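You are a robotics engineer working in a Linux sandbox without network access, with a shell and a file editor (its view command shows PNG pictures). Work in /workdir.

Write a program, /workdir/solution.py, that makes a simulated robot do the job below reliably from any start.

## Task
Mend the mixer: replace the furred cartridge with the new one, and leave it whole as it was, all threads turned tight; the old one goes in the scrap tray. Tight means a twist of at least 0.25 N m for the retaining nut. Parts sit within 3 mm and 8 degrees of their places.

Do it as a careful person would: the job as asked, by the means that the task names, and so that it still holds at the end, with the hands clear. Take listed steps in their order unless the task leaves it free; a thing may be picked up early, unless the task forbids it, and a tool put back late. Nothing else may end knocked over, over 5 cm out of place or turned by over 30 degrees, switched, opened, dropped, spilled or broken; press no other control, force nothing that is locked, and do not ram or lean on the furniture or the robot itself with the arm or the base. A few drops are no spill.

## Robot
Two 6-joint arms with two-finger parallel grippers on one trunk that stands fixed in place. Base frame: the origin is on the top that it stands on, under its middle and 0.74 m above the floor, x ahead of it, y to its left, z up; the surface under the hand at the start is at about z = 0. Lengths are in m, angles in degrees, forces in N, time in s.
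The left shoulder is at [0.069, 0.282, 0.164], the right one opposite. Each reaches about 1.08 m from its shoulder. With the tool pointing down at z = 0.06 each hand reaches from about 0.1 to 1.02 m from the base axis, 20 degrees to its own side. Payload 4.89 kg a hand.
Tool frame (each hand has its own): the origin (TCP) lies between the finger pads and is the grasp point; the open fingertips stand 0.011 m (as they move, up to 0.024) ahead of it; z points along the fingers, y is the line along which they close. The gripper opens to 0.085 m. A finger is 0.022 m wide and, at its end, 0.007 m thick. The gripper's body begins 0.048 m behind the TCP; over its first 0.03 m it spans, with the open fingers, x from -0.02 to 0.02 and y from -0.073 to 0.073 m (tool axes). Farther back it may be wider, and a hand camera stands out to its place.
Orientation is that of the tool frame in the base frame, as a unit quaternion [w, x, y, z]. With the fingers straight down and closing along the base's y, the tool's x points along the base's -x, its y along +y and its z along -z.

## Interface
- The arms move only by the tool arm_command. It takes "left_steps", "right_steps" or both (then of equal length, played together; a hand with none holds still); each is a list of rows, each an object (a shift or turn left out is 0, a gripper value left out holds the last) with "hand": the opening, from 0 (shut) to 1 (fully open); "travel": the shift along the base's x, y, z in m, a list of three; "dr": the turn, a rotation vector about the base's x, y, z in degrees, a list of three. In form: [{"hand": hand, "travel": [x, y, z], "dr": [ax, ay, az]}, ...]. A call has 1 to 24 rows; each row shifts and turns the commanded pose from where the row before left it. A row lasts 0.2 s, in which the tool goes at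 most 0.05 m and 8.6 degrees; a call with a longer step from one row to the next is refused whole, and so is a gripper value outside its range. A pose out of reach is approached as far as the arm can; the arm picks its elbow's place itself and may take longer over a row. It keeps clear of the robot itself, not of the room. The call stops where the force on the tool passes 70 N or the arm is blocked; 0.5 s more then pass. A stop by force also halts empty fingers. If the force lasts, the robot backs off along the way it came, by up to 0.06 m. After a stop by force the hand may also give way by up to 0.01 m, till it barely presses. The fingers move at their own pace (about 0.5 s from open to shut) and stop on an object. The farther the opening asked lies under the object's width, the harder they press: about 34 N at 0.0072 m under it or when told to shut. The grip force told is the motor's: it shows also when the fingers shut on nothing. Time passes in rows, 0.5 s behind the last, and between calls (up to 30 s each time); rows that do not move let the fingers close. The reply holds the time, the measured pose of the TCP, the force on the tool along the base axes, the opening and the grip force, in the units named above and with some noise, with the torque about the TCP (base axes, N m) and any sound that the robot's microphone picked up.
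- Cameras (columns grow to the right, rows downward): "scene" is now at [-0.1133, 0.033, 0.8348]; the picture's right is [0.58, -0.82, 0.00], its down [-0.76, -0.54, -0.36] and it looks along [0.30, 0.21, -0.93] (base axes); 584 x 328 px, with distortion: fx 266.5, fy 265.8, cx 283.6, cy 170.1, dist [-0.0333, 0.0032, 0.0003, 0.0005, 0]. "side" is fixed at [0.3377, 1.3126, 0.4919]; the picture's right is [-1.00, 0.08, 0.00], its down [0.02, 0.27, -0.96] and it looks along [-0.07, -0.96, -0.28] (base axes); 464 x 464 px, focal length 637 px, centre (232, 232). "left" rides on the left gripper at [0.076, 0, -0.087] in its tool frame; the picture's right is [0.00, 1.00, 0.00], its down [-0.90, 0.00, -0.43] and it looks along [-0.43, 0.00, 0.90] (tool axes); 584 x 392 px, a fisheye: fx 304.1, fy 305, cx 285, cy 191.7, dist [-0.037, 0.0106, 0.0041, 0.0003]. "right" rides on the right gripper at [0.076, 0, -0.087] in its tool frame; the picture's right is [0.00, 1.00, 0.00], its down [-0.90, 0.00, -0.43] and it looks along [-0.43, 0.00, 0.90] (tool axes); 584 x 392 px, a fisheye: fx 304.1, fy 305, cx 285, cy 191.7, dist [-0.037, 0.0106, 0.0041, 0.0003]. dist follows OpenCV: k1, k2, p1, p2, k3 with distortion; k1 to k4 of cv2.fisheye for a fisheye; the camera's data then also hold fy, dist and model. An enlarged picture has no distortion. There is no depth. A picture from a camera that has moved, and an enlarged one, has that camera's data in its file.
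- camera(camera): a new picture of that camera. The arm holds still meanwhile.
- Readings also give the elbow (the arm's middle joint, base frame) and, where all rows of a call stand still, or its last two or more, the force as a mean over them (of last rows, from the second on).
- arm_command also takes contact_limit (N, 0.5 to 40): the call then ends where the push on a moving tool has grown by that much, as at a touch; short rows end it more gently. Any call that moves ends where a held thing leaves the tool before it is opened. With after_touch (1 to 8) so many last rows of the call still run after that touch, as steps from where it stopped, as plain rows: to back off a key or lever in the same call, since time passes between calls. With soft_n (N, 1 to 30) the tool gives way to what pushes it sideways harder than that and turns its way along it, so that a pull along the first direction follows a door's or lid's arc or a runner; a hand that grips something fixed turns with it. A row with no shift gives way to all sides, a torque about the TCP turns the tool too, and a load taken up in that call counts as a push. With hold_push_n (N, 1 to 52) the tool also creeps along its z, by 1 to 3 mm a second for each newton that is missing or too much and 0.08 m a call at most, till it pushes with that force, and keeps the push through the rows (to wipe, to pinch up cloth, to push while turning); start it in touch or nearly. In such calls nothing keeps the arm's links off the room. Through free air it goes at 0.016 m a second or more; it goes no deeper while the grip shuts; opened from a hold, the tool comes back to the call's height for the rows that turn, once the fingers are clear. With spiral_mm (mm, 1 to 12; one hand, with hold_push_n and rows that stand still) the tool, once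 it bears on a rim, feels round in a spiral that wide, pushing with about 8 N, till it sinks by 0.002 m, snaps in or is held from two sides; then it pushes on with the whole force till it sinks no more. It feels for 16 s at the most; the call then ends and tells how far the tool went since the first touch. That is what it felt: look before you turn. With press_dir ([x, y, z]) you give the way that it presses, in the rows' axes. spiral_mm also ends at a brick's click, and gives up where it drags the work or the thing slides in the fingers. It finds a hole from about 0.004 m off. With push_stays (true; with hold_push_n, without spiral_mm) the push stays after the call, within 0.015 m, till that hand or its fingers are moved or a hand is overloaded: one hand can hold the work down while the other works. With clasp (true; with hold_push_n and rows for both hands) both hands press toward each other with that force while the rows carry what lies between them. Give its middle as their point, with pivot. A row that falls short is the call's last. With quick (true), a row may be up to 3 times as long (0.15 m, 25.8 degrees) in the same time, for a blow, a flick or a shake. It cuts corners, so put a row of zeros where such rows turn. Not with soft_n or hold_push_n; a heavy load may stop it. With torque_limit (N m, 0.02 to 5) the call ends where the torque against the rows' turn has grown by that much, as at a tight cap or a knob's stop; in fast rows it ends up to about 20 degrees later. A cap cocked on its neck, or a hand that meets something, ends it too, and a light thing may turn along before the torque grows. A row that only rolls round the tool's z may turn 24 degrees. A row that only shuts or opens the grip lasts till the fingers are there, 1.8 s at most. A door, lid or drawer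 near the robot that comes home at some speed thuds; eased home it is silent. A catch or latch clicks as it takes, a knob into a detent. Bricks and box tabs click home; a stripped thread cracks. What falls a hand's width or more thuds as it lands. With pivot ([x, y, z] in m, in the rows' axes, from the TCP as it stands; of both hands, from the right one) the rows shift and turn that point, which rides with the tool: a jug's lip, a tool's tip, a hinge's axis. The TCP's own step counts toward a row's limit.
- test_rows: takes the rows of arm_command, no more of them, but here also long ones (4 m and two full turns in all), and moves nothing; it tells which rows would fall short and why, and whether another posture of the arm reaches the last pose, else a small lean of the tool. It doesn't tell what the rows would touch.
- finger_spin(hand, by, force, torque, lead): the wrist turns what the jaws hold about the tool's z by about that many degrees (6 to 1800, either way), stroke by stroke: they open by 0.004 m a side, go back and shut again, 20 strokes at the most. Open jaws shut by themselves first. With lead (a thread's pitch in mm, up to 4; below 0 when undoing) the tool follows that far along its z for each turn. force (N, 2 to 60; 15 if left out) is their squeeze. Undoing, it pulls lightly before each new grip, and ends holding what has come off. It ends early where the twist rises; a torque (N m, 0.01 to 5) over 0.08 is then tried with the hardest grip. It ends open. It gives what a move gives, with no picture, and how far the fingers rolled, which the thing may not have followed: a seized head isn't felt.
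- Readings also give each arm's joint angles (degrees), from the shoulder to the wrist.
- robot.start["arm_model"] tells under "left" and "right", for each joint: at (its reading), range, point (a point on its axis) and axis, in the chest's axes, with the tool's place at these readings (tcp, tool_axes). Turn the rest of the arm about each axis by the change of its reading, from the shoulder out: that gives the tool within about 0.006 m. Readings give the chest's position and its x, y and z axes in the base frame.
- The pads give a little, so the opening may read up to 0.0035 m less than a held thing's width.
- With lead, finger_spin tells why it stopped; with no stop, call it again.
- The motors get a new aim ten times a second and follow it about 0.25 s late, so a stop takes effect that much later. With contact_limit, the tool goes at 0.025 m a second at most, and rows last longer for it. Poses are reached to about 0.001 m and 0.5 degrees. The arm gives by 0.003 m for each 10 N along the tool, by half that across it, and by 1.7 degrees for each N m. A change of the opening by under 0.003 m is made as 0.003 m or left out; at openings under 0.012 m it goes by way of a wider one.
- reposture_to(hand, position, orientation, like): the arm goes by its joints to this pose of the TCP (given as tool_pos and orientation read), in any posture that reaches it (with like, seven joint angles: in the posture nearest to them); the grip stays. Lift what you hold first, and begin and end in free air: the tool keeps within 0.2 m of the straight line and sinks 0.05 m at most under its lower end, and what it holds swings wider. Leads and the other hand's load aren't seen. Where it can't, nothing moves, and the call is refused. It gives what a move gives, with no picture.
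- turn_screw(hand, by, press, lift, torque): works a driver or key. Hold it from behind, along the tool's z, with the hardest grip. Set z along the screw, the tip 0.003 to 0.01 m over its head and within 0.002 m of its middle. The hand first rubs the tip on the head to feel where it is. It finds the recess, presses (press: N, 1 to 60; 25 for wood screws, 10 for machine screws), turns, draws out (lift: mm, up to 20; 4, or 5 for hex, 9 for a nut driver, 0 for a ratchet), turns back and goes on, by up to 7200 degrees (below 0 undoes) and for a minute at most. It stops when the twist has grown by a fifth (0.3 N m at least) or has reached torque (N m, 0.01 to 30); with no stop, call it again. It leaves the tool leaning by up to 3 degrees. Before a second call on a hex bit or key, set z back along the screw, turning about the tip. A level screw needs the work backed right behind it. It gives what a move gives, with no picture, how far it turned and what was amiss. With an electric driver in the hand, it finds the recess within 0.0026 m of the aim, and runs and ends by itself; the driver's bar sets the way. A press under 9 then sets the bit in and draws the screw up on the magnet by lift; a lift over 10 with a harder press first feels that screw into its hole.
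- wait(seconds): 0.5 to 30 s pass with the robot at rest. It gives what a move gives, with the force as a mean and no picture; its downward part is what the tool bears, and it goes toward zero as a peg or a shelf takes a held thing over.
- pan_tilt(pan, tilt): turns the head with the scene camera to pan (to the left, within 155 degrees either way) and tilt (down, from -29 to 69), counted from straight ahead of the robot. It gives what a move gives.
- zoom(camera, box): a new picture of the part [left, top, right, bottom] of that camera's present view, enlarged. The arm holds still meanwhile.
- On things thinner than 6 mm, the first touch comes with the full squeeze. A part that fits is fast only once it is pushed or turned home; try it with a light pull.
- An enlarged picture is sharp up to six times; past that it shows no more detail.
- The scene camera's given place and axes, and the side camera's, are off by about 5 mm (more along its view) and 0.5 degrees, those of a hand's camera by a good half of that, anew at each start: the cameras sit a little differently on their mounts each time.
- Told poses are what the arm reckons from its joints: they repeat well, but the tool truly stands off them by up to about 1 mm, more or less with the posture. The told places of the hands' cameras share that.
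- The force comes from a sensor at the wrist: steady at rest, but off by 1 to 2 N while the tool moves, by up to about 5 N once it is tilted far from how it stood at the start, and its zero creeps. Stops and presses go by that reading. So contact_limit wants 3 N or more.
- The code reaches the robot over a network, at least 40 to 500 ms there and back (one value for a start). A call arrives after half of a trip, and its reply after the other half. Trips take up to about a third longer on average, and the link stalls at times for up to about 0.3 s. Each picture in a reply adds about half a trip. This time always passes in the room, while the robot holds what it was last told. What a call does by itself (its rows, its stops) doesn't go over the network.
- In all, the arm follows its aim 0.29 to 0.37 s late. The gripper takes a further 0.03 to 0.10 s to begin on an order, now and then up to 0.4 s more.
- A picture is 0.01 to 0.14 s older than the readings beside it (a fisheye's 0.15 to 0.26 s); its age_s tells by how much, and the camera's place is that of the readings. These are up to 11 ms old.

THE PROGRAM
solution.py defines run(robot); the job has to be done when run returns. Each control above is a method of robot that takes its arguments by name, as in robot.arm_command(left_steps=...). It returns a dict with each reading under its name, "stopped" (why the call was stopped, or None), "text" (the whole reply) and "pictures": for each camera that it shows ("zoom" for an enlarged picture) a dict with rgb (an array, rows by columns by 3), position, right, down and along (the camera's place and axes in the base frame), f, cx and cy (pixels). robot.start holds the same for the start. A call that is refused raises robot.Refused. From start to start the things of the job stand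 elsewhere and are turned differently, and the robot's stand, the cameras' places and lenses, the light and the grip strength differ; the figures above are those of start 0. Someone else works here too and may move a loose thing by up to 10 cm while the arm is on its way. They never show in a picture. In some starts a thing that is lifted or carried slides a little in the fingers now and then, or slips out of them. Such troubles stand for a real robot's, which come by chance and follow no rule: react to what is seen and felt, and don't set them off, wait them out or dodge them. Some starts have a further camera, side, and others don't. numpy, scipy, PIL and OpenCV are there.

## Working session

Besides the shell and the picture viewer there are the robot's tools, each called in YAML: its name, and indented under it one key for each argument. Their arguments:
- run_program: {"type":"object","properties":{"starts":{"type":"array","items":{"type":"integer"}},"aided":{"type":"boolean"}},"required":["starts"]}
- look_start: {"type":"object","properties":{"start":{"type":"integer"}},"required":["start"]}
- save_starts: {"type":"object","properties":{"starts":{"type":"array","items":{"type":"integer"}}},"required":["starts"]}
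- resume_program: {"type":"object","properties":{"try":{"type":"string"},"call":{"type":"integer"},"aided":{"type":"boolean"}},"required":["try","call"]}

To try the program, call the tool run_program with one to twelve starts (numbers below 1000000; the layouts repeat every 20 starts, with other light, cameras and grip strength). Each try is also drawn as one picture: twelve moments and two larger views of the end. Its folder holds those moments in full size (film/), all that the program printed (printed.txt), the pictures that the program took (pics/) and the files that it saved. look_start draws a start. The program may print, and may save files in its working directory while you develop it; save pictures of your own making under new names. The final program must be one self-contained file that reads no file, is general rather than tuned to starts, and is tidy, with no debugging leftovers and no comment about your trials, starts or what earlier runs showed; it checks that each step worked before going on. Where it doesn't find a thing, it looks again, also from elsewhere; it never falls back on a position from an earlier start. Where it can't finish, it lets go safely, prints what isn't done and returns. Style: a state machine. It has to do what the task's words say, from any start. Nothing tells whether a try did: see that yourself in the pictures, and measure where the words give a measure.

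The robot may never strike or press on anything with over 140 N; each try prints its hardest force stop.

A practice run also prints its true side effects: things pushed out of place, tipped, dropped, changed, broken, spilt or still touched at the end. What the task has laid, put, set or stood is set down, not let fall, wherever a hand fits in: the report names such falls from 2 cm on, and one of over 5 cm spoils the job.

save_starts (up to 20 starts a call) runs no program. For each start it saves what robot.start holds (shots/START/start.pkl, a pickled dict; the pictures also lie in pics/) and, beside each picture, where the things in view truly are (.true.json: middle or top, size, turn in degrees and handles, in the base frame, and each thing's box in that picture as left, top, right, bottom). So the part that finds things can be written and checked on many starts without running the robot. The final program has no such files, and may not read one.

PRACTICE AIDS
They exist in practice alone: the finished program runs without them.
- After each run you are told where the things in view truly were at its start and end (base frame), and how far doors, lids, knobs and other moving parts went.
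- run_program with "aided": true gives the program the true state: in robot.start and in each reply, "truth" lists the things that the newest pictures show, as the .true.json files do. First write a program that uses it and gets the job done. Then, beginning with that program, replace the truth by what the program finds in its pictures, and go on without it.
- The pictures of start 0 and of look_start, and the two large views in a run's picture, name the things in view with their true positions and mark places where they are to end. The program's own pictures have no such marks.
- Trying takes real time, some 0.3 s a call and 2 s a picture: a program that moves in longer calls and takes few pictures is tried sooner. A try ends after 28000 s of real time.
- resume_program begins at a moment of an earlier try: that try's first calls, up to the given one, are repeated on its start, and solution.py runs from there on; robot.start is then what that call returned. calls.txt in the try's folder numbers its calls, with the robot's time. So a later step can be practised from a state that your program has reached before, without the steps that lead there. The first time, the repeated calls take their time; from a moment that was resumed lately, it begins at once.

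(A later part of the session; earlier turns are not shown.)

```bash
cd /workdir && ls && wc -l src/*.py src_ctx3/*.py && cat b.sh x.sh rs.sh lg.sh && cat src/a_geom.py src/b_shapes.py
```

```text
__pycache__
b.sh
crop.py
dev
lg.sh
lib.py
mk.sh
mont.py
pics
rs.sh
runs
shots
solution.py
src
src_ctx3
start0
v
x.sh
    77 src/a_geom.py
   234 src/b_shapes.py
   242 src/c_vision.py
   197 src/d_arm.py
    78 src/dev.py
   476 src/e_job.py
   275 src/e_job1.py
    70 src_ctx3/a_geom.py
   142 src_ctx3/b_shapes.py
   188 src_ctx3/c_vision.py
   142 src_ctx3/d_arm.py
    78 src_ctx3/dev.py
   476 src_ctx3/e_job.py
   275 src_ctx3/e_job1.py
  2950 total
#!/bin/sh
cd /workdir/src; cat a_geom.py b_shapes.py c_vision.py d_arm.py e_job.py dev.py > ../solution.py; cd /tmp; python3 -m pyflakes /workdir/solution.py 2>/dev/null; python3 -m py_compile /workdir/solution.py
#!/bin/sh
# experiment: stdin defines run(robot)
cd /workdir/src; cat > /tmp/exp.py; cat a_geom.py b_shapes.py c_vision.py d_arm.py e_job.py /tmp/exp.py dev.py > ../solution.py
#!/bin/sh
# rs.sh run call [< code that defines run(robot), may use RESTORE(robot)]
cd /workdir
{ echo "_CALL=$2"; echo "_STATE='$(base64 -w0 runs/$1/state$2.pkl)'"; if [ "$3" = x ]; then cat; else printf 'def run(robot):\n    job = RESTORE(robot); job.park = job.resume; job.run()\n'; fi; } | ./x.sh
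#!/bin/sh
# compact log of a run: lg.sh run [pattern]
grep '^#' /workdir/runs/$1/trace.txt | grep -v '^#   mixer 1.0' | sed 's/^# *//; s/  */ /g; s/\[ /[/g; s/ \]/]/g' | awk '/^==/{printf "\n"} {printf "%s | ", $0} END{print ""}' | cut -c1-${2:-600}
"""Replaces the cartridge of a basin mixer.

Poses are 4 x 4 matrices in the base frame.  A part's own frame stands in the middle of its
underside, z up and x toward its nose (spout, lug or handle).  Lengths are in m, angles in degrees.
"""
from collections import Counter, namedtuple

import cv2
import numpy as np
from numpy.linalg import inv, norm
from scipy.spatial.transform import Rotation

MM = 0.001


# ----------------------------------------------------------------------------- poses

def frame(position=(0, 0, 0), yaw=0.0, rotation=None):
    pose = np.eye(4)
    pose[:3, :3] = Rotation.from_euler("z", yaw, degrees=True).as_matrix() if rotation is None else rotation
    pose[:3, 3] = position
    return pose


def turned(vector):
    return frame(rotation=Rotation.from_rotvec(vector, degrees=True).as_matrix())


def nudge(x):
    """The pose change made of a shift in mm and a rotation vector."""
    return frame(np.asarray(x[:3]) * MM) @ turned(x[3:6])


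def raised(pose, height):
    return frame((0, 0, height)) @ pose


def backed(pose, distance):
    """A tool pose drawn back along the fingers."""
    return pose @ frame((0, 0, -distance))


def level(pose, height):
    return frame([*pose[:2, 3], height], yaw_of(pose))


def apply(pose, points):
    return np.asarray(points) @ pose[:3, :3].T + pose[:3, 3]


def yaw_of(pose):
    """The turn about the upright of a standing part, or of a tool that points down or sideways."""
    up = 1 if pose[2, 2] > 0.5 else -1
    return np.degrees(np.arctan2(pose[1, 0] - up * pose[0, 1], pose[0, 0] + up * pose[1, 1]))


def lean_of(pose):
    return np.degrees(np.arccos(np.clip(pose[2, 2], -1, 1)))


def wrapped(angle):
    return (angle + 180) % 360 - 180


def rotation_between(a, b):
    return Rotation.from_matrix(b[:3, :3] @ a[:3, :3].T).as_rotvec(degrees=True)


def corners(x, y, z):
    return np.array([(a, b, c) for a in x for b in y for c in z])


def downward(position, yaw):
    """A tool pose with the fingers down and the camera toward yaw."""
    return frame(position, yaw) @ np.diag([1.0, -1.0, -1.0, 1.0])


# ----------------------------------------------------------------------------- shapes
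# An edge is a list of rows: point, outward direction, tangent, and the tint that its inner side
# has more of than its outer side (ANY where every change of colour will do).

ANY, BLUE, RED, PALE, NOT_GREEN = (0, 0, 0), (-0.7, 0, 0.7), (0.8, -0.4, -0.4), (0.9, 0, -0.3), (0, -0.7, 0.7)


def edge(points, outward, tangents, tint):
    return np.hstack([np.broadcast_to(np.asarray(a, float), (len(points), 3))
                      for a in (points, outward, tangents, tint)])


def circle(radius, z, tint=ANY, centre=(0, 0), count=60):
    angle = (np.arange(count) + 0.5) / count * 2 * np.pi
    radial = np.stack([np.cos(angle), np.sin(angle), 0 * angle], 1)
    return edge(radial * radius + [*centre, z], radial, np.cross([0, 0, 1], radial), tint)


def line(a, b, outward, tint=ANY, count=12):
    a, b = np.array(a, float), np.array(b, float)
    return edge(a + np.outer((np.arange(count) + 0.5) / count, b - a), outward, (b - a) / norm(b - a), tint)


def rectangle(x0, x1, half, z, tint=ANY, count=12):
    return np.vstack([line((x0, s * half, z), (x1, s * half, z), (0, s, 0), tint, count) for s in (-1, 1)]
                     + [line((x, -half, z), (x, half, z), (s, 0, 0), tint, count) for x, s in ((x0, -1), (x1, 1))])


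def facing(rows, eye, sign=1):
    """The edges whose outer side faces the eye, or with sign -1 faces away from it."""
    return rows[sign * np.sum((eye - rows[:, :3]) * rows[:, 3:6], 1) > 0]


def rim(radius, z, up, eye):
    """The outline of a cylinder's upper end, or with up -1 of its lower end."""
    return facing(circle(radius, z), eye, -up * np.sign(eye[2] - z))


def shoulder(radius, top, bend, eye):
    """The outline of a cylinder's rounded upper edge."""
    rows = circle(radius - bend, top - bend)
    aside, above = np.sum((eye - rows[:, :3]) * rows[:, 3:6], 1), eye[2] - rows[:, 2]
    slope = np.arctan2(above, aside) - np.sign(above) * np.arccos(bend / np.maximum(bend, np.hypot(aside, above)))
    rows[:, 3:6] = rows[:, 3:6] * np.cos(slope)[:, None] + np.outer(np.sin(slope), (0, 0, 1))
    rows[:, :3] += bend * rows[:, 3:6]
    return rows[slope > 0]


def flanks(radius, z0, z1, eye):
    """The outline of a cylinder's sides."""
    aside = np.arccos(radius / max(radius, np.hypot(*eye[:2])))
    count = int((z1 - z0) / 2.5 * np.hypot(*eye[:2]) / norm(eye)) + 1
    outward = [np.array([np.cos(a), np.sin(a), 0]) for a in np.arctan2(eye[1], eye[0]) + np.array([-aside, aside])]
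    return np.vstack([line(out * radius + (0, 0, z0), out * radius + (0, 0, z1), out, ANY, count) for out in outward])


def bar(pose, half, eye):
    """The outline of a box."""
    arms, rows = pose[:3, :3].T * np.array(half)[:, None], []
    for along, one, other in (arms, arms[[1, 2, 0]], arms[[2, 0, 1]]):
        for a, b in ((one, other), (one, -other), (-one, other), (-one, -other)):
            at = pose[:3, 3] + a + b
            if (a @ (eye - at) > 0) != (b @ (eye - at) > 0):
                rows.append(line(at - along, at + along, a / norm(a) + b / norm(b), ANY, int(norm(along) / 1.8) + 1))
    return np.vstack(rows)


def tube(radius, z0, z1, bore=-1.0):
    def inside(p):
        r = np.hypot(p[..., 0], p[..., 1])
        return (p[..., 2] > z0) & (p[..., 2] < z1) & (r < radius) & (r > bore)
    return inside


def block(x0, x1, y0, y1, z0, z1):
    return lambda p: np.all((p > (x0, y0, z0)) & (p < (x1, y1, z1)), axis=-1)


def placed(solids, pose):
    """The solids of a thing whose frame stands at pose."""
    back = inv(pose)
    return [lambda p, solid=solid: solid(apply(back, p)) for solid in solids]


def hidden(points, eye, solids):
    """Which of the points the solids hide from the eye."""
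    way = eye - points
    reach = norm(way, axis=1, keepdims=True)
    steps = np.concatenate([np.arange(1.2, 20, 1.0), np.arange(20, 300, 3.0)]) * MM
    rays = points[:, None] + np.minimum(steps / reach, 0.85)[..., None] * way[:, None]
    return np.any([solid(rays).any(1) for solid in solids] + [np.zeros(len(points), bool)], axis=0)


class Shape:
    """What a thing looks like: its edges as seen from an eye, and the solids that hide them (in mm)."""

    def __init__(self, edges, solids):
        self.edges = edges
        self.solids = [lambda p, solid=solid: solid(p / MM) for solid in solids]

    def visible(self, view, pose, whole=False):
        """The edges that the picture can show; with whole, all that the thing itself does not hide."""
        eye = apply(inv(pose), view.pose[:3, 3])
        edges = np.vstack(self.edges(eye / MM)) * np.repeat([MM, 1, 1, 1], 3)
        edges = edges[~hidden(edges[:, :3], eye, self.solids)]
        if whole:
            return edges
        points = apply(pose, edges[:, :3])
        return edges[~hidden(points, view.pose[:3, 3], view.blinds) & view.shows(view.pixels(points))]


def plate_edges(eye):
    return ([rectangle(-69.7, 109.7, 74.7, 13.8, BLUE, 30), rectangle(86, 102.2, 55.3, 13.8, PALE, 14)]
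            + [circle(4.6, 32.3, PALE, (x, y), 12) for x in (-29, 29) for y in (-29, 29)])


def dots(z):
    return [circle(2.95, z, BLUE, (0, 6), 20), circle(2.95, z, RED, (0, -6), 20)]


def lever_edges(eye):
    return [shoulder(23.95, 24.2, 6.2, eye), rim(23.95, 2, -1, eye), flanks(23.95, 2, 17, eye),
            bar(HANDLE, (36.3, 10.9, 3.1), eye), *dots(25.1), rectangle(-4.9, 4.9, 4.9, 0, count=4)]


def dome_edges(eye):
    from_below = [circle(26.25, -0.7), circle(24.65, -0.7), circle(13.5, 29.6)]
    from_above = [facing(circle(26.45, 0.1), eye), circle(13.5, 33.6)]
    return [shoulder(26.45, 36, 12.5, eye), flanks(26.45, 2, 20, eye), *(from_below if eye[2] < 0 else from_above)]


def nut_edges(eye):
    mouth = [circle(21, 0)] if eye[2] < 0 else []
    return [rim(23.4, 22.4, 1, eye), rim(23.4, 0.65, -1, eye), flanks(23.4, 2, 21, eye), circle(13.05, 22.65, count=48), *mouth]


def ring_edges(eye):
    return [rim(17.2, 7.95, 1, eye), rim(17.2, 0.95, -1, eye), rim(12.5, 7.1, -1, eye), rim(12.5, 1.35, 1, eye)]


def cartridge_edges(eye):
    return [rim(17.5, 0.5, -1, eye), flanks(17.5, 2, 29, eye), flanks(12, 31, 48, eye), circle(12, 49.4, count=48),
            rectangle(-4.5, 4.5, 4.5, 67.8, count=4)]


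def old_edges(eye):
    return [rim(17.5, 30.2, 1, eye), *cartridge_edges(eye)]


def new_edges(eye):
    return [circle(17.55, 30.2, NOT_GREEN), circle(12, 30.2, PALE, count=48), *cartridge_edges(eye)]


def lugged_edges(eye):
    return [circle(17.55, 30.2, NOT_GREEN), circle(12, 30.2, PALE, count=48), circle(12, 49.4, count=48),
            rectangle(-4.5, 4.5, 4.5, 67.8, count=6), line((19.5, -3, 22.2), (19.5, 3, 22.2), (1, 0, 0), PALE, 8),
            *[line((19, s * 3.87, 23), (19, s * 3.87, 26), (0, s, 0), PALE, 6) for s in (-1, 1)]]


HANDLE = frame((54.5, 0, 23.35)) @ turned((0, -8, 0))
TAP = [tube(32, 30, 45), tube(28, 30, 150), block(0, 122, -18, 18, 70, 112)]
TOP = [tube(25, 150, 175.5), block(15, 96, -16, 16, 160, 188)]
CARTRIDGE = [tube(17.1, 1, 29.6), tube(11.6, 1, 48.6), block(-4.2, 4.2, -4.2, 4.2, 1, 67.2)]
PLATE = Shape(plate_edges, TAP)
WHOLE_MIXER = Shape(lambda eye: plate_edges(eye) + dots(176.3), TAP + TOP)
LUGGED = Shape(lugged_edges, CARTRIDGE)
LEVER_SOLIDS = [tube(23.3, 1.2, 20), *placed([block(-35, 35, -10, 10, -2.3, 2.3)], HANDLE)]


# ----------------------------------------------------------------------------- the parts

FINGERTIP = 0.023   # how far the fingertips stand ahead of the TCP
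LEEWAY = 0.016      # how much wider than a part the fingers open

# The tool's pose in the part's frame, the width between the fingers, how awkward the grasp is, and
# the turns about the part's axis at which the other hand can take the part over.
Grasp = namedtuple("Grasp", "pose width cost turns")


def pinches(point, width, pitches, turns=(), rolls=(0,)):
    """Grasps across a point of a part (in mm), from these directions and to several depths."""
    return [Grasp(frame(np.array(point) * MM) @ turned((roll, 0, 0)) @ turned((0, pitch, 0))
                  @ downward((0, 0, FINGERTIP - depth * MM), 0), width * MM, (8 - depth) / 40, turns)
            for roll in rolls for pitch in pitches for depth in (8, 5, 2, -1)]


def attitudes(leans, step):
    """The ways in which a round part may come to rest."""
    return [frame(yaw=yaw) @ turned((0, lean, 0)) for lean in leans for yaw in range(0, 360, step if lean % 180 else 360)]


class Part:
    """A part of the mixer, given in mm.  Its seat counts from the table, the other heights from its underside.

    grasp is how it is held for fitting; rests are the ways in which it may lie after a slip, and
    pinches the grasps that take it from there.
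    """

    def __init__(self, name, shape, radius, height, seat, width, grip, rests, pinches, squeeze=10, handle=()):
        self.name, self.shape, self.rests, self.pinches = name, shape, rests, pinches
        self.radius, self.height, self.seat, self.squeeze = MM * np.array([radius, height, seat, squeeze])
        self.grasp = Grasp(downward((0, 0, grip * MM), 0), width * MM, 0, ())
        self.box = MM * corners((-radius, radius), (-radius, radius), (0, height))
        self.outline = np.vstack([self.box, MM * np.reshape(handle, (-1, 3))])
        self.middle = (self.outline.min(0) + self.outline.max(0)) / 2

    def prism(self, pose):
        length, _, height = self.outline.max(0)
        return Prism(pose, 0, length - self.radius, 0, self.radius, pose[2, 3] + height)

    def resting(self, attitude, place):
        """Its pose in that attitude, with its middle over the place and its lowest point at the place's height."""
        return frame(place - np.r_[apply(attitude, self.middle)[:2], apply(attitude, self.outline)[:, 2].min()]) @ attitude


FROM_ABOVE, FROM_BELOW = (0, 15, -15, 30, -30), (180, 165, 195, 150, 210)
LEVER = Part("lever", Shape(lever_edges, LEVER_SOLIDS), radius=24, height=25, seat=151, width=48, grip=25.6,
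             handle=corners((46, 69, 92), (-11, 11), (25,)).tolist() + corners((92,), (-11, 11), (32,)).tolist(),
             rests=[frame(yaw=yaw) @ turned((roll, 0, 0)) @ turned((0, 4 * (abs(roll) > 90), 0))
                    for roll in (0, 30, -30, 90, -90, 150, -150, 180) for yaw in range(0, 360, 8)],
             pinches=(pinches((50, 0, 22.7), 22, FROM_ABOVE[:3] + FROM_BELOW[:3], (0,), rolls=(0, 180))
                      + pinches((50, 0, 22.7), 7, (8, 188), (0,), rolls=(90, -90))))
DOME = Part("dome", Shape(dome_edges, [tube(25.8, 1, 25, 22)]), radius=26, height=33, seat=115, width=52, grip=28,
            rests=attitudes((0, 25, 45, 155, 180), 30), pinches=pinches((0, 0, 13), 52, FROM_ABOVE + FROM_BELOW, (90, -90)))
NUT = Part("nut", Shape(nut_edges, [tube(22.8, 1, 21.5, 20)]), radius=24, height=22, seat=119, width=47, grip=24,
           rests=attitudes((0, 25, 45, 155, 180), 30), pinches=pinches((0, 0, 11), 47, FROM_ABOVE + FROM_BELOW, (90, -90)))
RING = Part("ring", Shape(ring_edges, []), radius=17, height=8, seat=129, width=33, grip=24.5, squeeze=5,
            rests=attitudes((0, 25, 45), 30), pinches=pinches((0, 0, 4), 33, FROM_ABOVE))
OLD, NEW = (Part(name, Shape(edges, CARTRIDGE), radius=18, height=68, seat=99, width=24, grip=57, squeeze=5,
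                 rests=attitudes((0, 25, 50, 70, 90), 15),
                 pinches=pinches((0, 0, 42), 24, FROM_ABOVE) + pinches((0, 0, 13), 35, (75, 90, 105, 120, -120), (0, 180)))
            for name, edges in (("old cartridge", old_edges), ("new cartridge", new_edges)))
```

```bash
cd /workdir && cat src/c_vision.py
```

```text
# ----------------------------------------------------------------------------- seeing

class View:
    """An enlarged picture with the pose of its camera and the solids that stand in its way."""

    def __init__(self, picture, pose, blinds=()):
        self.rgb = cv2.GaussianBlur(picture["rgb"].astype(np.float32), (0, 0), 0.8)
        self.f, self.centre = picture["f"], np.array([picture["cx"], picture["cy"]])
        self.pose, self.blinds = pose, list(blinds)

    def pixels(self, points, pose=None):
        local = apply(inv(self.pose if pose is None else pose), points)
        return self.f * local[..., :2] / np.maximum(local[..., 2:], MM) + self.centre

    def shows(self, pixels):
        return np.all((pixels > 2) & (pixels < np.array(self.rgb.shape[1::-1]) - 3), axis=-1)

    def colours(self, pixels):
        flat = pixels.reshape(-1, 2).astype(np.float32)
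        padded = np.pad(flat, ((0, -len(flat) % 1024), (0, 0))).reshape(-1, 1024, 2)
        found = cv2.remap(self.rgb, padded, None, cv2.INTER_LINEAR, borderMode=cv2.BORDER_REPLICATE)
        return found.reshape(-1, 3)[:len(flat)].reshape(pixels.shape[:-1] + (3,))

    def scale(self, point):
        """Pixels to the metre at that point."""
        return self.f / apply(inv(self.pose), point)[2]


def camera_pose(picture):
    axes = np.array([picture["right"], picture["down"], picture["along"]]).T
    return frame(picture["position"], rotation=Rotation.from_matrix(axes).as_matrix())


def drawn(view, pose, edges):
    """Pixels, outward normals and tangents of the edges in the picture."""
    pixels = view.pixels(apply(pose, edges[:, :3]))
    along = view.pixels(apply(pose, edges[:, :3] + 0.1 * MM * edges[:, 6:9])) - pixels
    along /= norm(along, axis=1, keepdims=True) + 1e-12
    normals = along[:, ::-1] * [1, -1]
    out = view.pixels(apply(pose, edges[:, :3] + 0.1 * MM * edges[:, 3:6])) - pixels
    return pixels, normals * np.where(np.sum(normals * out, 1) < 0, -1, 1)[:, None], along


def contrast(step, tint):
    """How strong an edge is whose inner side has that much more colour than its outer side."""
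    return np.where(np.any(tint, -1), np.sum(step * tint, -1), norm(step, axis=-1) / np.sqrt(3))


def match(view, pose, edges, reach):
    """For each edge point the best edge of the picture within reach: pixel, normal, weight."""
    pixels, normals, along = drawn(view, pose, edges)
    far = max(3.0, reach * view.scale(apply(pose, edges[:, :3].mean(0))))
    offsets = np.arange(-np.ceil(far) - 1, np.ceil(far) + 1.1, 0.5)
    strips = (pixels[:, None, None] + offsets[:, None, None] * normals[:, None, None]
              + np.arange(-2, 3)[:, None] * along[:, None, None])
    profile = view.colours(strips).mean(2)
    strength = contrast(profile[:, :-4] - profile[:, 4:], edges[:, None, 9:12])
    before, here, after, offsets = strength[:, :-2], strength[:, 1:-1], strength[:, 2:], offsets[3:-3]
    peaks = (here >= before) & (here > after) & (here > 3)
    best = np.arange(len(edges)), np.argmax(peaks * here * np.exp(-(offsets / far) ** 2), 1)
    bend = np.minimum(before[best] - 2 * here[best] + after[best], -1e-6)
    shift = peaks[best] * (offsets[best[1]] + 0.25 * (before[best] - after[best]) / bend)
    return pixels + shift[:, None] * normals, normals, peaks[best] * np.minimum(here[best] / 12, 1)


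def fit(views, shape, pose, spread, reach, mount_spread=(1e-6,) * 6):
    """Lays the shape's edges on those of the pictures.

    spread tells how far the pose may be off along and about its own axes (mm, degrees), and
    mount_spread the same for the camera.  Returns the pose, the share of the edges that was
    found, and the change to the camera's pose.
    """
    sigma, x = np.concatenate([spread, mount_spread]), np.zeros(12)
    cameras = [view.pose for view in views]
    reaches = [reach * 0.6 ** k for k in range(12) if reach * 0.6 ** k > 0.8 * MM] + [0.8 * MM, 0.6 * MM]
    for reach in reaches:
        now, found = pose @ nudge(x), []
        for view, camera in zip(views, cameras):
            view.pose = camera @ nudge(x[6:])
            edges = shape.visible(view, now)
            if len(edges) < 12:
                return now, 0.0, np.eye(4)
            found.append((view, camera, edges[:, :3], view.scale(apply(now, edges[:, :3].mean(0))),
                          *match(view, now, edges, reach)))

        def misses(x):
            return np.concatenate([
                np.sum((view.pixels(apply(pose @ nudge(x), points), camera @ nudge(x[6:])) - pixels) * normals, 1) / scale
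                for view, camera, points, scale, pixels, normals, _ in found])

        strengths = np.concatenate([f[-1] for f in found])
        miss = misses(x)
        slopes = np.stack([(misses(x + 0.01 * unit) - miss) / 0.01 for unit in np.eye(12)], 1)
        for _ in range(4):
            weights = strengths / (1 + (miss / (0.35 * reach)) ** 2) ** 2 * 20 * len(views) / len(miss) / (0.1 * MM) ** 2
            step = -np.linalg.solve(slopes.T @ (weights[:, None] * slopes) + np.diag(sigma ** -2),
                                    slopes.T @ (weights * miss) + x / sigma ** 2)
            x, miss = x + step, miss + slopes @ step
    close = max(0.35 * MM, 0.7 / min(f[3] for f in found))
    return pose @ nudge(x), float(np.mean((strengths > 0) & (np.abs(miss) < close))), nudge(x[6:])


def slope_field(view, tint, blur):
    """For each pixel the direction in which the tint grows; for ANY, that of the strongest change, its angle doubled."""
    smooth = cv2.GaussianBlur(view.rgb, (0, 0), blur)
    slope = (cv2.Sobel(smooth, -1, 1, 0) + 1j * cv2.Sobel(smooth, -1, 0, 1)) * blur / 8
    if np.any(tint):
        slope = slope @ np.float32(tint)
        return slope / np.sqrt(np.abs(slope) ** 2 + 2.0 ** 2)
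    return np.sum(slope ** 2, -1) / (np.sum(np.abs(slope) ** 2, -1) + 3 * 2.0 ** 2)


def search(view, shape, poses, half, step=1.5 * MM, tile=0.04):
    """Tries the shape at all level shifts of these poses, up to half either way; gives the best poses, best first."""
    blur = max(1.0, 0.6 * step * view.scale(poses[0][:3, 3]))
    tiles = int(np.ceil(half / tile))
    grid = np.arange(-half / tiles, half / tiles + step / 2, step)
    shifts = corners(grid, grid, (0,))
    local = (shifts @ view.pose[:3, :3]).astype(np.float32)
    middles = (np.arange(tiles) * 2 + 1) * half / tiles - half
    size, fields, found = np.array(view.rgb.shape[1::-1]), {}, []
    for pose in [frame(middle) @ pose for middle in corners(middles, middles, (0,)) for pose in poses]:
        edges = shape.visible(view, pose, whole=True)
        normals = drawn(view, pose, edges)[1] @ [1, 1j]
        points = apply(inv(view.pose) @ pose, edges[:, :3]).astype(np.float32) + local[:, None]
        pixels = np.rint(view.f * points[..., :2] / points[..., 2:] + view.centre).astype(int)
        pixels = np.clip(pixels, 0, size - 1)
        score = np.zeros(len(shifts))
        for tint in map(tuple, np.unique(edges[:, 9:], axis=0)):
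            if tint not in fields:
                fields[tint] = slope_field(view, tint, blur)
            these = np.all(edges[:, 9:] == tint, 1)
            wanted = -normals[these] if np.any(tint) else normals[these] ** 2
            score += np.real(fields[tint][pixels[:, these, 1], pixels[:, these, 0]] @ np.conj(wanted))
        found.append((score.max() / len(edges), frame(shifts[np.argmax(score)]) @ pose))
    return sorted(found, key=lambda f: -f[0])


def locate(views, part, places):
    """The pose of a part that lies near one of the places, in whatever attitude, and how well it fits."""
    spread, found = (6, 6, 6, 8, 8, 8 if part is LEVER else 0.01), []
    poses = [part.resting(attitude, place) for attitude in part.rests for place in places]
    for view in views:
        for _, pose in search(view, part.shape, poses, 0.04, 2.5 * MM)[:8]:
            pose = fit([view], part.shape, pose, spread, 0.003)[0]
            found.append(fit(views, part.shape, pose, spread, 0.003)[:2])
    return max(found, key=lambda f: f[1])


def find_lug(view, pose):
    """The new cartridge's pose turned to where its pale lug shows, or None."""
    bulk = placed([tube(0.0178, 0, 0.0305), tube(0.013, 0, 0.0505), tube(0.008, 0, 0.069)], pose) + view.blinds
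    yaws = np.arange(0, 360, 3)
    points = np.array([apply(pose @ frame(yaw=yaw), (0.0195, 0, 0.0255)) for yaw in yaws])
    pale = np.where(hidden(points, view.pose[:3, 3], bulk), np.nan, view.colours(view.pixels(points)) @ (1, 0, 0))
    lug = np.mean([np.roll(pale, k) for k in range(-2, 3)], 0)
    beside = np.fmax(np.roll(pale, 7), np.roll(pale, -7))
    score = np.nan_to_num(lug - beside)
    return pose @ frame(yaw=yaws[np.argmax(score)]) if score.max() > 25 else None


class Map:
    """The table from above, as a picture shows it at one height, sorted by colour."""
    CELL = 0.004

    def __init__(self, view, height, x=(0.04, 0.76), y=(-0.46, 0.62)):
        self.points = np.stack(np.meshgrid(np.arange(*x, self.CELL), np.arange(*y, self.CELL), height, indexing="ij"), -1)[:, :, 0]
        self.xy, self.eye, pixels = self.points[..., :2], view.pose[:3, 3], view.pixels(self.points)
        self.seen, self.light = view.shows(pixels), np.log(view.colours(pixels) + 8)
        hue = self.light[..., [0, 2]] - self.light[..., [1]]
        warm = self.seen & (hue[..., 0] > 0.05) & (hue[..., 0] < 0.5) & (hue[..., 1] < -0.15)
        red, blue = np.moveaxis(hue - (np.median(hue[warm], axis=0) if warm.sum() > 200 else (0.2, -0.33)), -1, 0)
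        self.wood = self.seen & (np.abs(red) < 0.13) & (blue > -0.3) & (blue < 0.14)
        self.blue = self.seen & (blue - red > 0.6) & (blue > 0.35)
        self.red = self.seen & (red > 0.4) & (blue > 0.05)
        self.green = self.seen & (red < -0.3) & (blue < 0.4)

    def rectangle(self, mask, length, width):
        """The pose of the rectangle that the mask fills best while leaving its surround clear, and its score."""
        cells = int(np.hypot(length, width) / 2 / self.CELL) + 5
        grid = np.stack(np.meshgrid(*[np.arange(-cells, cells + 1) * self.CELL] * 2, indexing="ij"), -1)
        best = None, -1.0
        for yaw in range(0, 180, 4):
            beyond = np.max(np.abs(grid @ frame(yaw=yaw)[:2, :2]) - (length / 2, width / 2), -1)
            inner, surround = beyond < 0, (beyond > 0.002) & (beyond < 0.016)
            kernel = inner / inner.sum() - surround / surround.sum()
            score = cv2.filter2D(mask.astype(np.float32), -1, kernel.astype(np.float32), borderType=cv2.BORDER_REPLICATE)
            at = np.unravel_index(np.argmax(score), score.shape)
            if score[at] > best[1]:
                best = frame([*self.xy[at], 0], yaw), float(score[at])
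        return best

    def distance_from(self, mask):
        return cv2.distanceTransform(np.pad(~mask, 1).astype(np.uint8), cv2.DIST_L2, 5)[1:-1, 1:-1] * self.CELL

    def clearance(self):
        """How far each cell is from anything but bare table."""
        return self.distance_from(cv2.medianBlur(self.wood.astype(np.uint8), 3) == 0)

    def changes(self, before, solids):
        """The places that look most unlike they did before, but for what the solids hide."""
        change = self.light - before.light
        changed = self.seen & before.seen & (norm(change - np.median(change, axis=(0, 1)), axis=-1) > 0.3)
        changed[changed] = ~hidden(self.points[changed], self.eye, solids)
        weight, places = cv2.GaussianBlur(changed.astype(np.float32), (0, 0), 2.5), []
        while weight.max() > 0.15 and len(places) < 6:
            places.append(self.xy[np.unravel_index(np.argmax(weight), weight.shape)])
            weight[norm(self.xy - places[-1], axis=-1) < 0.04] = 0
        return places


class Prism(namedtuple("Prism", "pose x0 x1 half rounding top")):
    """Something that stands in the way: a rectangle with a rounded border, from the table up to top."""

    def distance(self, points):
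        x, y, _ = np.moveaxis(apply(inv(self.pose), points), -1, 0)
        return np.hypot(x - np.clip(x, self.x0, self.x1), np.maximum(np.abs(y) - self.half, 0)) - self.rounding

    def tops(self, points, margin):
        return np.where(self.distance(points) < margin, self.top, 0)


class Skyline:
    """The big things at the back of the table, each taken to rise like the leaning leaflet."""
    SLOPE, TOP = 2.75, 0.28

    def __init__(self, table, unknown):
        big = cv2.morphologyEx(unknown.astype(np.uint8), cv2.MORPH_OPEN, np.ones((19, 19), np.uint8)) > 0
        heights = big * np.minimum(self.SLOPE * Map.CELL * np.cumsum(big, 0), self.TOP)
        self.heights = cv2.dilate(heights, np.ones((11, 11), np.uint8))
        self.corner, self.room = table.xy[0, 0], table.distance_from(big)

    def tops(self, points, _margin):
        cells = np.clip(np.rint((points[:, :2] - self.corner) / Map.CELL).astype(int), 0, np.array(self.heights.shape) - 1)
        return self.heights[cells[:, 0], cells[:, 1]]


def shortfall(points, things, margin, gap=0.0):
    """How much higher the points have to be to keep that gap over the table and over all things within the margin."""
    return np.max(np.max([thing.tops(points, margin) for thing in things], 0) + gap - points[:, 2])
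```

```bash
cd /workdir && cat src/d_arm.py src/dev.py
```

```text
# ----------------------------------------------------------------------------- moving

class Trouble(Exception):
    """A step did not work out."""


class Moved(Trouble):
    """The mixer or a tray is not where it was."""


def row(shift=(0, 0, 0), turn=(0, 0, 0)):
    return {"travel": [float(v) for v in shift], "dr": [float(v) for v in turn]}


def zoom(robot, camera, lens, pixels):
    size = np.array(lens["rgb"].shape[1::-1])
    low = np.clip(pixels.min(0), 0, size - 40)
    high = np.clip(pixels.max(0), low + 40, size)
    return robot.zoom(camera=camera, box=[float(v) for v in (*low, *high)])["pictures"]["zoom"]


def hand_points(opening):
    """Points on the fingers, their links, the gripper's body, the camera and the stem, in the tool's frame."""
    half, across = opening / 2, np.linspace(-1, 1, 3)
    return np.vstack([corners(0.011 * across, (-half - 0.008, -half, half, half + 0.008), (FINGERTIP, 0)),
                      corners(0.018 * across, (-half - 0.035, -half - 0.02, half + 0.02, half + 0.035), (-0.012,)),
                      corners(0.022 * across, np.linspace(-0.075, 0.075, 7), (-0.045,)),
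                      corners((0.055, 0.08, 0.105), 0.03 * across, (-0.062,)),
                      corners(0.04 * across, 0.04 * across, (-0.078, -0.13, -0.19))])


class Arm:
    """One arm, with the part that it holds (load), how it took it (grasp) and the part's pose in the tool (held)."""
    STROKE = 0.085                                           # the gripper's widest opening
    STIFFNESS = 3300.0                                       # N to the metre along the tool
    WRIST_BACK, WRIST_IN, WRIST_SIDE = 0.242, 0.1, 0.133     # from the TCP to the forearm's end

    def __init__(self, robot, side):
        self.robot, self.side, self.outward = robot, side, 1 if side == "left" else -1
        self.reading, self.sounds = robot.start, []
        self.load = self.grasp = self.held = None
        self.base = np.array(robot.start["arm_model"][side]["point"][0][:2])
        self.shoulder = np.r_[self.base, robot.start["chest position"][2]]
        self.lens = robot.start["pictures"][side]
        self.mount = self.told_mount = inv(self.pose) @ camera_pose(self.lens)

    @property
    def pose(self):
        w, x, y, z = self.reading[self.side + "_orientation"]
        return frame(self.reading[self.side + "_tool_pos"], rotation=Rotation.from_quat([x, y, z, w]).as_matrix())

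    @property
    def height(self):
        return self.reading[self.side + "_tool_pos"][2]

    @property
    def push(self):
        """The upward force on the tool."""
        return self.reading[self.side + "_force"][2]

    @property
    def twist(self):
        return self.reading[self.side + "_moment"][2]

    @property
    def opening(self):
        return self.reading[self.side + "_gripper_width"]

    # ---- geometry

    def heading(self, pose):
        """The yaw of the arm's plane with the tool at that pose."""
        x, y = backed(pose, self.WRIST_BACK)[:2, 3] - self.base
        return np.degrees(np.arctan2(y, x) + self.outward * np.arcsin(min(1.0, self.WRIST_SIDE / np.hypot(x, y))))

    def wrist(self, pose):
        """A frame at the tool's root: x leads to the next joint, y from there to the forearm's end."""
        across = frame(yaw=self.heading(pose))[:3, 1]
        inward = np.cross(across, pose[:3, 2])
        axes = np.array([inward / norm(inward), self.outward * across, (0, 0, 1)]).T
        return frame(backed(pose, self.WRIST_BACK)[:3, 3], rotation=axes)

    def roll(self, pose):
        """How far the last joint is from the middle of its range."""
        inward = self.wrist(pose)[:3, 0]
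        return np.degrees(np.arctan2(inward @ pose[:3, 1], inward @ pose[:3, 0]))

    def hull(self, pose, opening):
        """Points on the hand and under the wrist."""
        return np.vstack([apply(pose, hand_points(opening)),
                          apply(self.wrist(pose), corners((0.06, 0.1, 0.14), (0, 0.06, 0.12, 0.18), (-0.042,)))])

    def spans(self, pose):
        """Whether the pose is within the lengths of the links and the range of the last joint."""
        wrist = self.wrist(pose)
        return (norm(apply(wrist, (self.WRIST_IN, self.WRIST_SIDE, 0)) - self.shoulder) < 0.795
                and norm(wrist[:2, 3] - self.base) > 0.21 and abs(self.roll(pose)) < 165)

    def reaches(self, *goals):
        """Whether the arm can go through the goals."""
        rows = self.rows(goals, pace=0.1, swing=45)
        return "fall short" not in self.robot.test_rows(**{self.side + "_steps": rows})["text"]

    def way(self, start, goal, pace=0.048, swing=8.3):
        """Poses a row apart from start to goal, turning the way that the last joint can."""
        ends = []
        for pose in (start, goal):
            about = self.heading(pose) + 180 + self.roll(pose)
            yaw = about + wrapped(yaw_of(pose) - about)
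            ends.append(np.r_[pose[:3, 3], rotation_between(downward((0, 0, 0), yaw), pose), yaw])
        change = ends[1] - ends[0]
        count = int(np.ceil(max(norm(change[:3]) / pace, (norm(change[3:6]) + abs(change[6])) / swing, 1e-6)))
        return [frame(at[:3]) @ turned(at[3:6]) @ downward((0, 0, 0), at[6]) for at in np.linspace(*ends, count + 1)]

    def rows(self, goals, pace=0.048, swing=8.3):
        poses = [self.pose]
        for goal in goals:
            poses += self.way(poses[-1], goal, pace, swing)[1:]
        return [row(b[:3, 3] - a[:3, 3], rotation_between(a, b)) for a, b in zip(poses, poses[1:])]

    # ---- motion

    def play(self, rows, **options):
        """Plays the rows; tells whether a touch or a twist has ended them."""
        for first in range(0, len(rows), 24):
            self.reading = self.robot.arm_command(**{self.side + "_steps": rows[first:first + 24]}, **options)
            text, stopped = self.reading["text"], self.reading["stopped"]
            self.sounds += [line for line in text.splitlines() if line.startswith("heard: ")]
            if self.load and (self.opening < self.grasp.width - 3 * MM or "left the tool" in (stopped or "")):
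                name = self.load.name
                self.release()
                raise Trouble(f"the {name} has slipped from the fingers")
            if "out of reach" in text:
                raise Trouble(f"the {self.side} arm fell short")
            if stopped:
                return True
        return False

    def move(self, *goals, opening=None, rest=0):
        """Goes through free air."""
        rows = self.rows(goals) + [{}] * rest
        if opening is not None:
            rows[0] = dict(rows[0], hand=self.share(opening))
        if self.play(rows):
            raise Trouble(f"the {self.side} arm was stopped: {self.reading['stopped']}")

    def rise_to(self, height):
        if self.height < height:
            self.move(raised(self.pose, height - self.height))

    def feel(self, goal, limit, pace):
        """Goes toward the goal till it touches something; tells whether it did."""
        return self.play(self.rows([goal], pace), contact_limit=limit)

    def shift(self, height):
        """Goes up or down a little, whatever holds it, and settles."""
        self.play([row((0, 0, height / 2))] * 2 + [{}] * 2)

    def spin(self, angle, lead=0.0, pace=24, **options):
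        """Turns about the upright, rising by lead for each turn; tells whether a twist has ended it."""
        count = int(np.ceil(max(abs(angle) / pace, 1e-6)))
        return self.play([row((0, 0, lead * angle / 360 / count), (0, 0, angle / count))] * count + [{}], **options)

    # ---- fingers

    def share(self, opening):
        return float(np.clip(opening / self.STROKE, 0, 1))

    def grip(self, opening):
        self.play([{"hand": self.share(opening)}])

    def close(self, part, grasp):
        self.grip(grasp.width - part.squeeze)
        if abs(self.opening - grasp.width) > 2.5 * MM:
            self.release()
            raise Trouble(f"the fingers have missed the {part.name}")
        self.load, self.grasp, self.held = part, grasp, inv(grasp.pose)

    def release(self):
        self.load = None
        self.grip(self.opening + LEEWAY)

    # ---- camera

    def look(self, points, blinds=()):
        """An enlarged picture of those points from the hand's camera."""
        local = apply(inv(self.pose @ self.mount), points)
        aside = np.maximum(norm(local[:, :2], axis=1, keepdims=True), 1e-9)
        pixels = self.lens["f"] * np.arctan2(aside, local[:, 2:]) * local[:, :2] / aside
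        picture = zoom(self.robot, self.side, self.lens, pixels + (self.lens["cx"], self.lens["cy"]))
        tool = frame(self.pose[:3, 3], rotation=(camera_pose(picture) @ inv(self.told_mount))[:3, :3])
        half = self.opening / 2
        fingers = [block(-0.0125, 0.0125, y, y + 0.012, -0.03, 0.026) for y in (half + 0.0003, -half - 0.0123)]
        links = [block(-0.022, 0.022, y, y + 0.04, -0.08, -0.005) for y in (half + 0.0003, -half - 0.0403)]
        return View(picture, tool @ self.mount, [*blinds, *placed(fingers + links, tool)])



# ======================================================================= development only
import pickle, traceback, time as _time
np.set_printoptions(precision=4, suppress=True, linewidth=170)
_LOG = []
_F = open('trace.txt', 'w')
_print = print
def print(*a):
    _print(*a); _print('#', *a, file=_F, flush=True)
def LOG(*a): _print('#', *a, file=_F, flush=True)
def TAG(view, tag, **k):
    view.meta.update(tag=tag, **k)
    if hasattr(view, 'tool'): view.meta['tool'] = view.tool
    with open('views.pkl', 'wb') as f: pickle.dump(_LOG, f)
_vinit = View.__init__
def _vi(self, picture, pose, blinds=()):
    _vinit(self, picture, pose, blinds)
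    self.meta = dict(n=picture.get('n'), f=picture['f'], cx=picture['cx'], cy=picture['cy'], cam=pose, truth=picture.get('truth'), reading=_Proxy.last)
    _LOG.append(self.meta)
View.__init__ = _vi
class _Proxy:
    last = None
    def __init__(s, r):
        if not r.start.get('pictures', {}).get('right'): r.start['pictures'] = dict(r.start.get('pictures') or {}, **r.camera(camera='right')['pictures'], **r.camera(camera='left')['pictures'])
        s._r = r; s.start = r.start; s.Refused = r.Refused; s.n = 0; s.seen = {}
    def __getattr__(s, name):
        def call(**k):
            r = getattr(s._r, name)(**k); s.n += 1
            side = 'left' if 'left_steps' in k else 'right'
            rows = k.get(side + '_steps')
            d = f'{s.n:4d} {name[:7]}'
            if rows:
                hands = [round(x['hand'] * 85, 1) for x in rows if 'hand' in x]
                d += f" {side[0]} n={len(rows)} d={(np.sum([x.get('travel', [0, 0, 0]) for x in rows], 0) * 1000).round(1)} r={np.sum([x.get('dr', [0, 0, 0]) for x in rows], 0).round(1)} {hands or ''}"
            d += ' ' + ' '.join(f'{a}={np.round(b, 2) if not isinstance(b, str) else b}' for a, b in k.items() if not a.endswith('steps'))
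            if 'time' in r:
                _Proxy.last = {a: b for a, b in r.items() if a not in ('text', 'pictures', 'truth')}
                d += f" -> t={r['time']} p={r[side + '_tool_pos']} j6={r[side + '_joint angles'][-1]} F={r[side + '_force']} M={r[side + '_moment']} w={r[side + '_gripper_width']} g={r[side + '_gripper_force']}"
            if r.get('stopped'): d += f"\n        STOP {r['stopped']}"
            for ln in r.get('text', '').split('\n'):
                if ln and ln != 'taken' and not ln.startswith(('time:', 'left_', 'right_', 'chest', 'head pan', 'left joints', 'right joints')) and 'times; it has' not in ln and ln != r.get('stopped'): d += '\n        >> ' + ln[:200]
            for p in (r.get('pictures') or {}).values(): p['n'] = s.n; p['truth'] = r.get('truth')
            for t in r.get('truth') or []:
                c = t.get('centre')
                if c is None or 'switch' in t['name']: continue
                key = (tuple(c), t.get('yaw'), t.get('tilt'))
                if s.seen.get(t['name']) != key: d += f"\n        true {t['name']} {c} yaw {t.get('yaw')} tilt {t.get('tilt')}"
                s.seen[t['name']] = key
            _print(d, file=_F, flush=True)
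            return r
        return call
_PARTS = {p.name: p for p in (LEVER, DOME, NUT, RING, OLD, NEW)}
class _P(pickle.Pickler):
    def persistent_id(s, o):
        if isinstance(o, Part): return o.name
        if isinstance(o, Map): return ('map', o.__dict__)
        if isinstance(o, Prism): return ('prism', tuple(o))
class _U(pickle.Unpickler):
    def persistent_load(s, i):
        if isinstance(i, str): return _PARTS[i]
        if i[0] == 'prism': return Prism(*i[1])
        m = Map.__new__(Map); m.__dict__ = i[1]; return m
def SAVE(job):
    import gzip
    d = {k: v for k, v in job.__dict__.items() if k not in ('robot', 'left', 'arm') and not callable(v)}
    with gzip.open(f'state{job.robot.n}.pkl', 'wb') as f: _P(f).dump((d, job.arm.mount, job.arm.told_mount, job.arm.load))
def RESTORE(robot):
    import gzip, io, base64
    job = Job(robot); d, job.arm.mount, job.arm.told_mount, job.arm.load = _U(io.BytesIO(gzip.decompress(base64.b64decode(_STATE)))).load()
    job.__dict__.update(d); robot.n = _CALL + 2; return job
_run = run
def run(robot):
    p = _Proxy(robot)
    try: _run(p)
    except Exception:
        LOG(traceback.format_exc()[-700:]); print(traceback.format_exc().strip().split('\n')[-1])
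        for c in ('right', 'scene'): p.camera(camera=c)
    with open('views.pkl', 'wb') as f: pickle.dump(_LOG, f)
```

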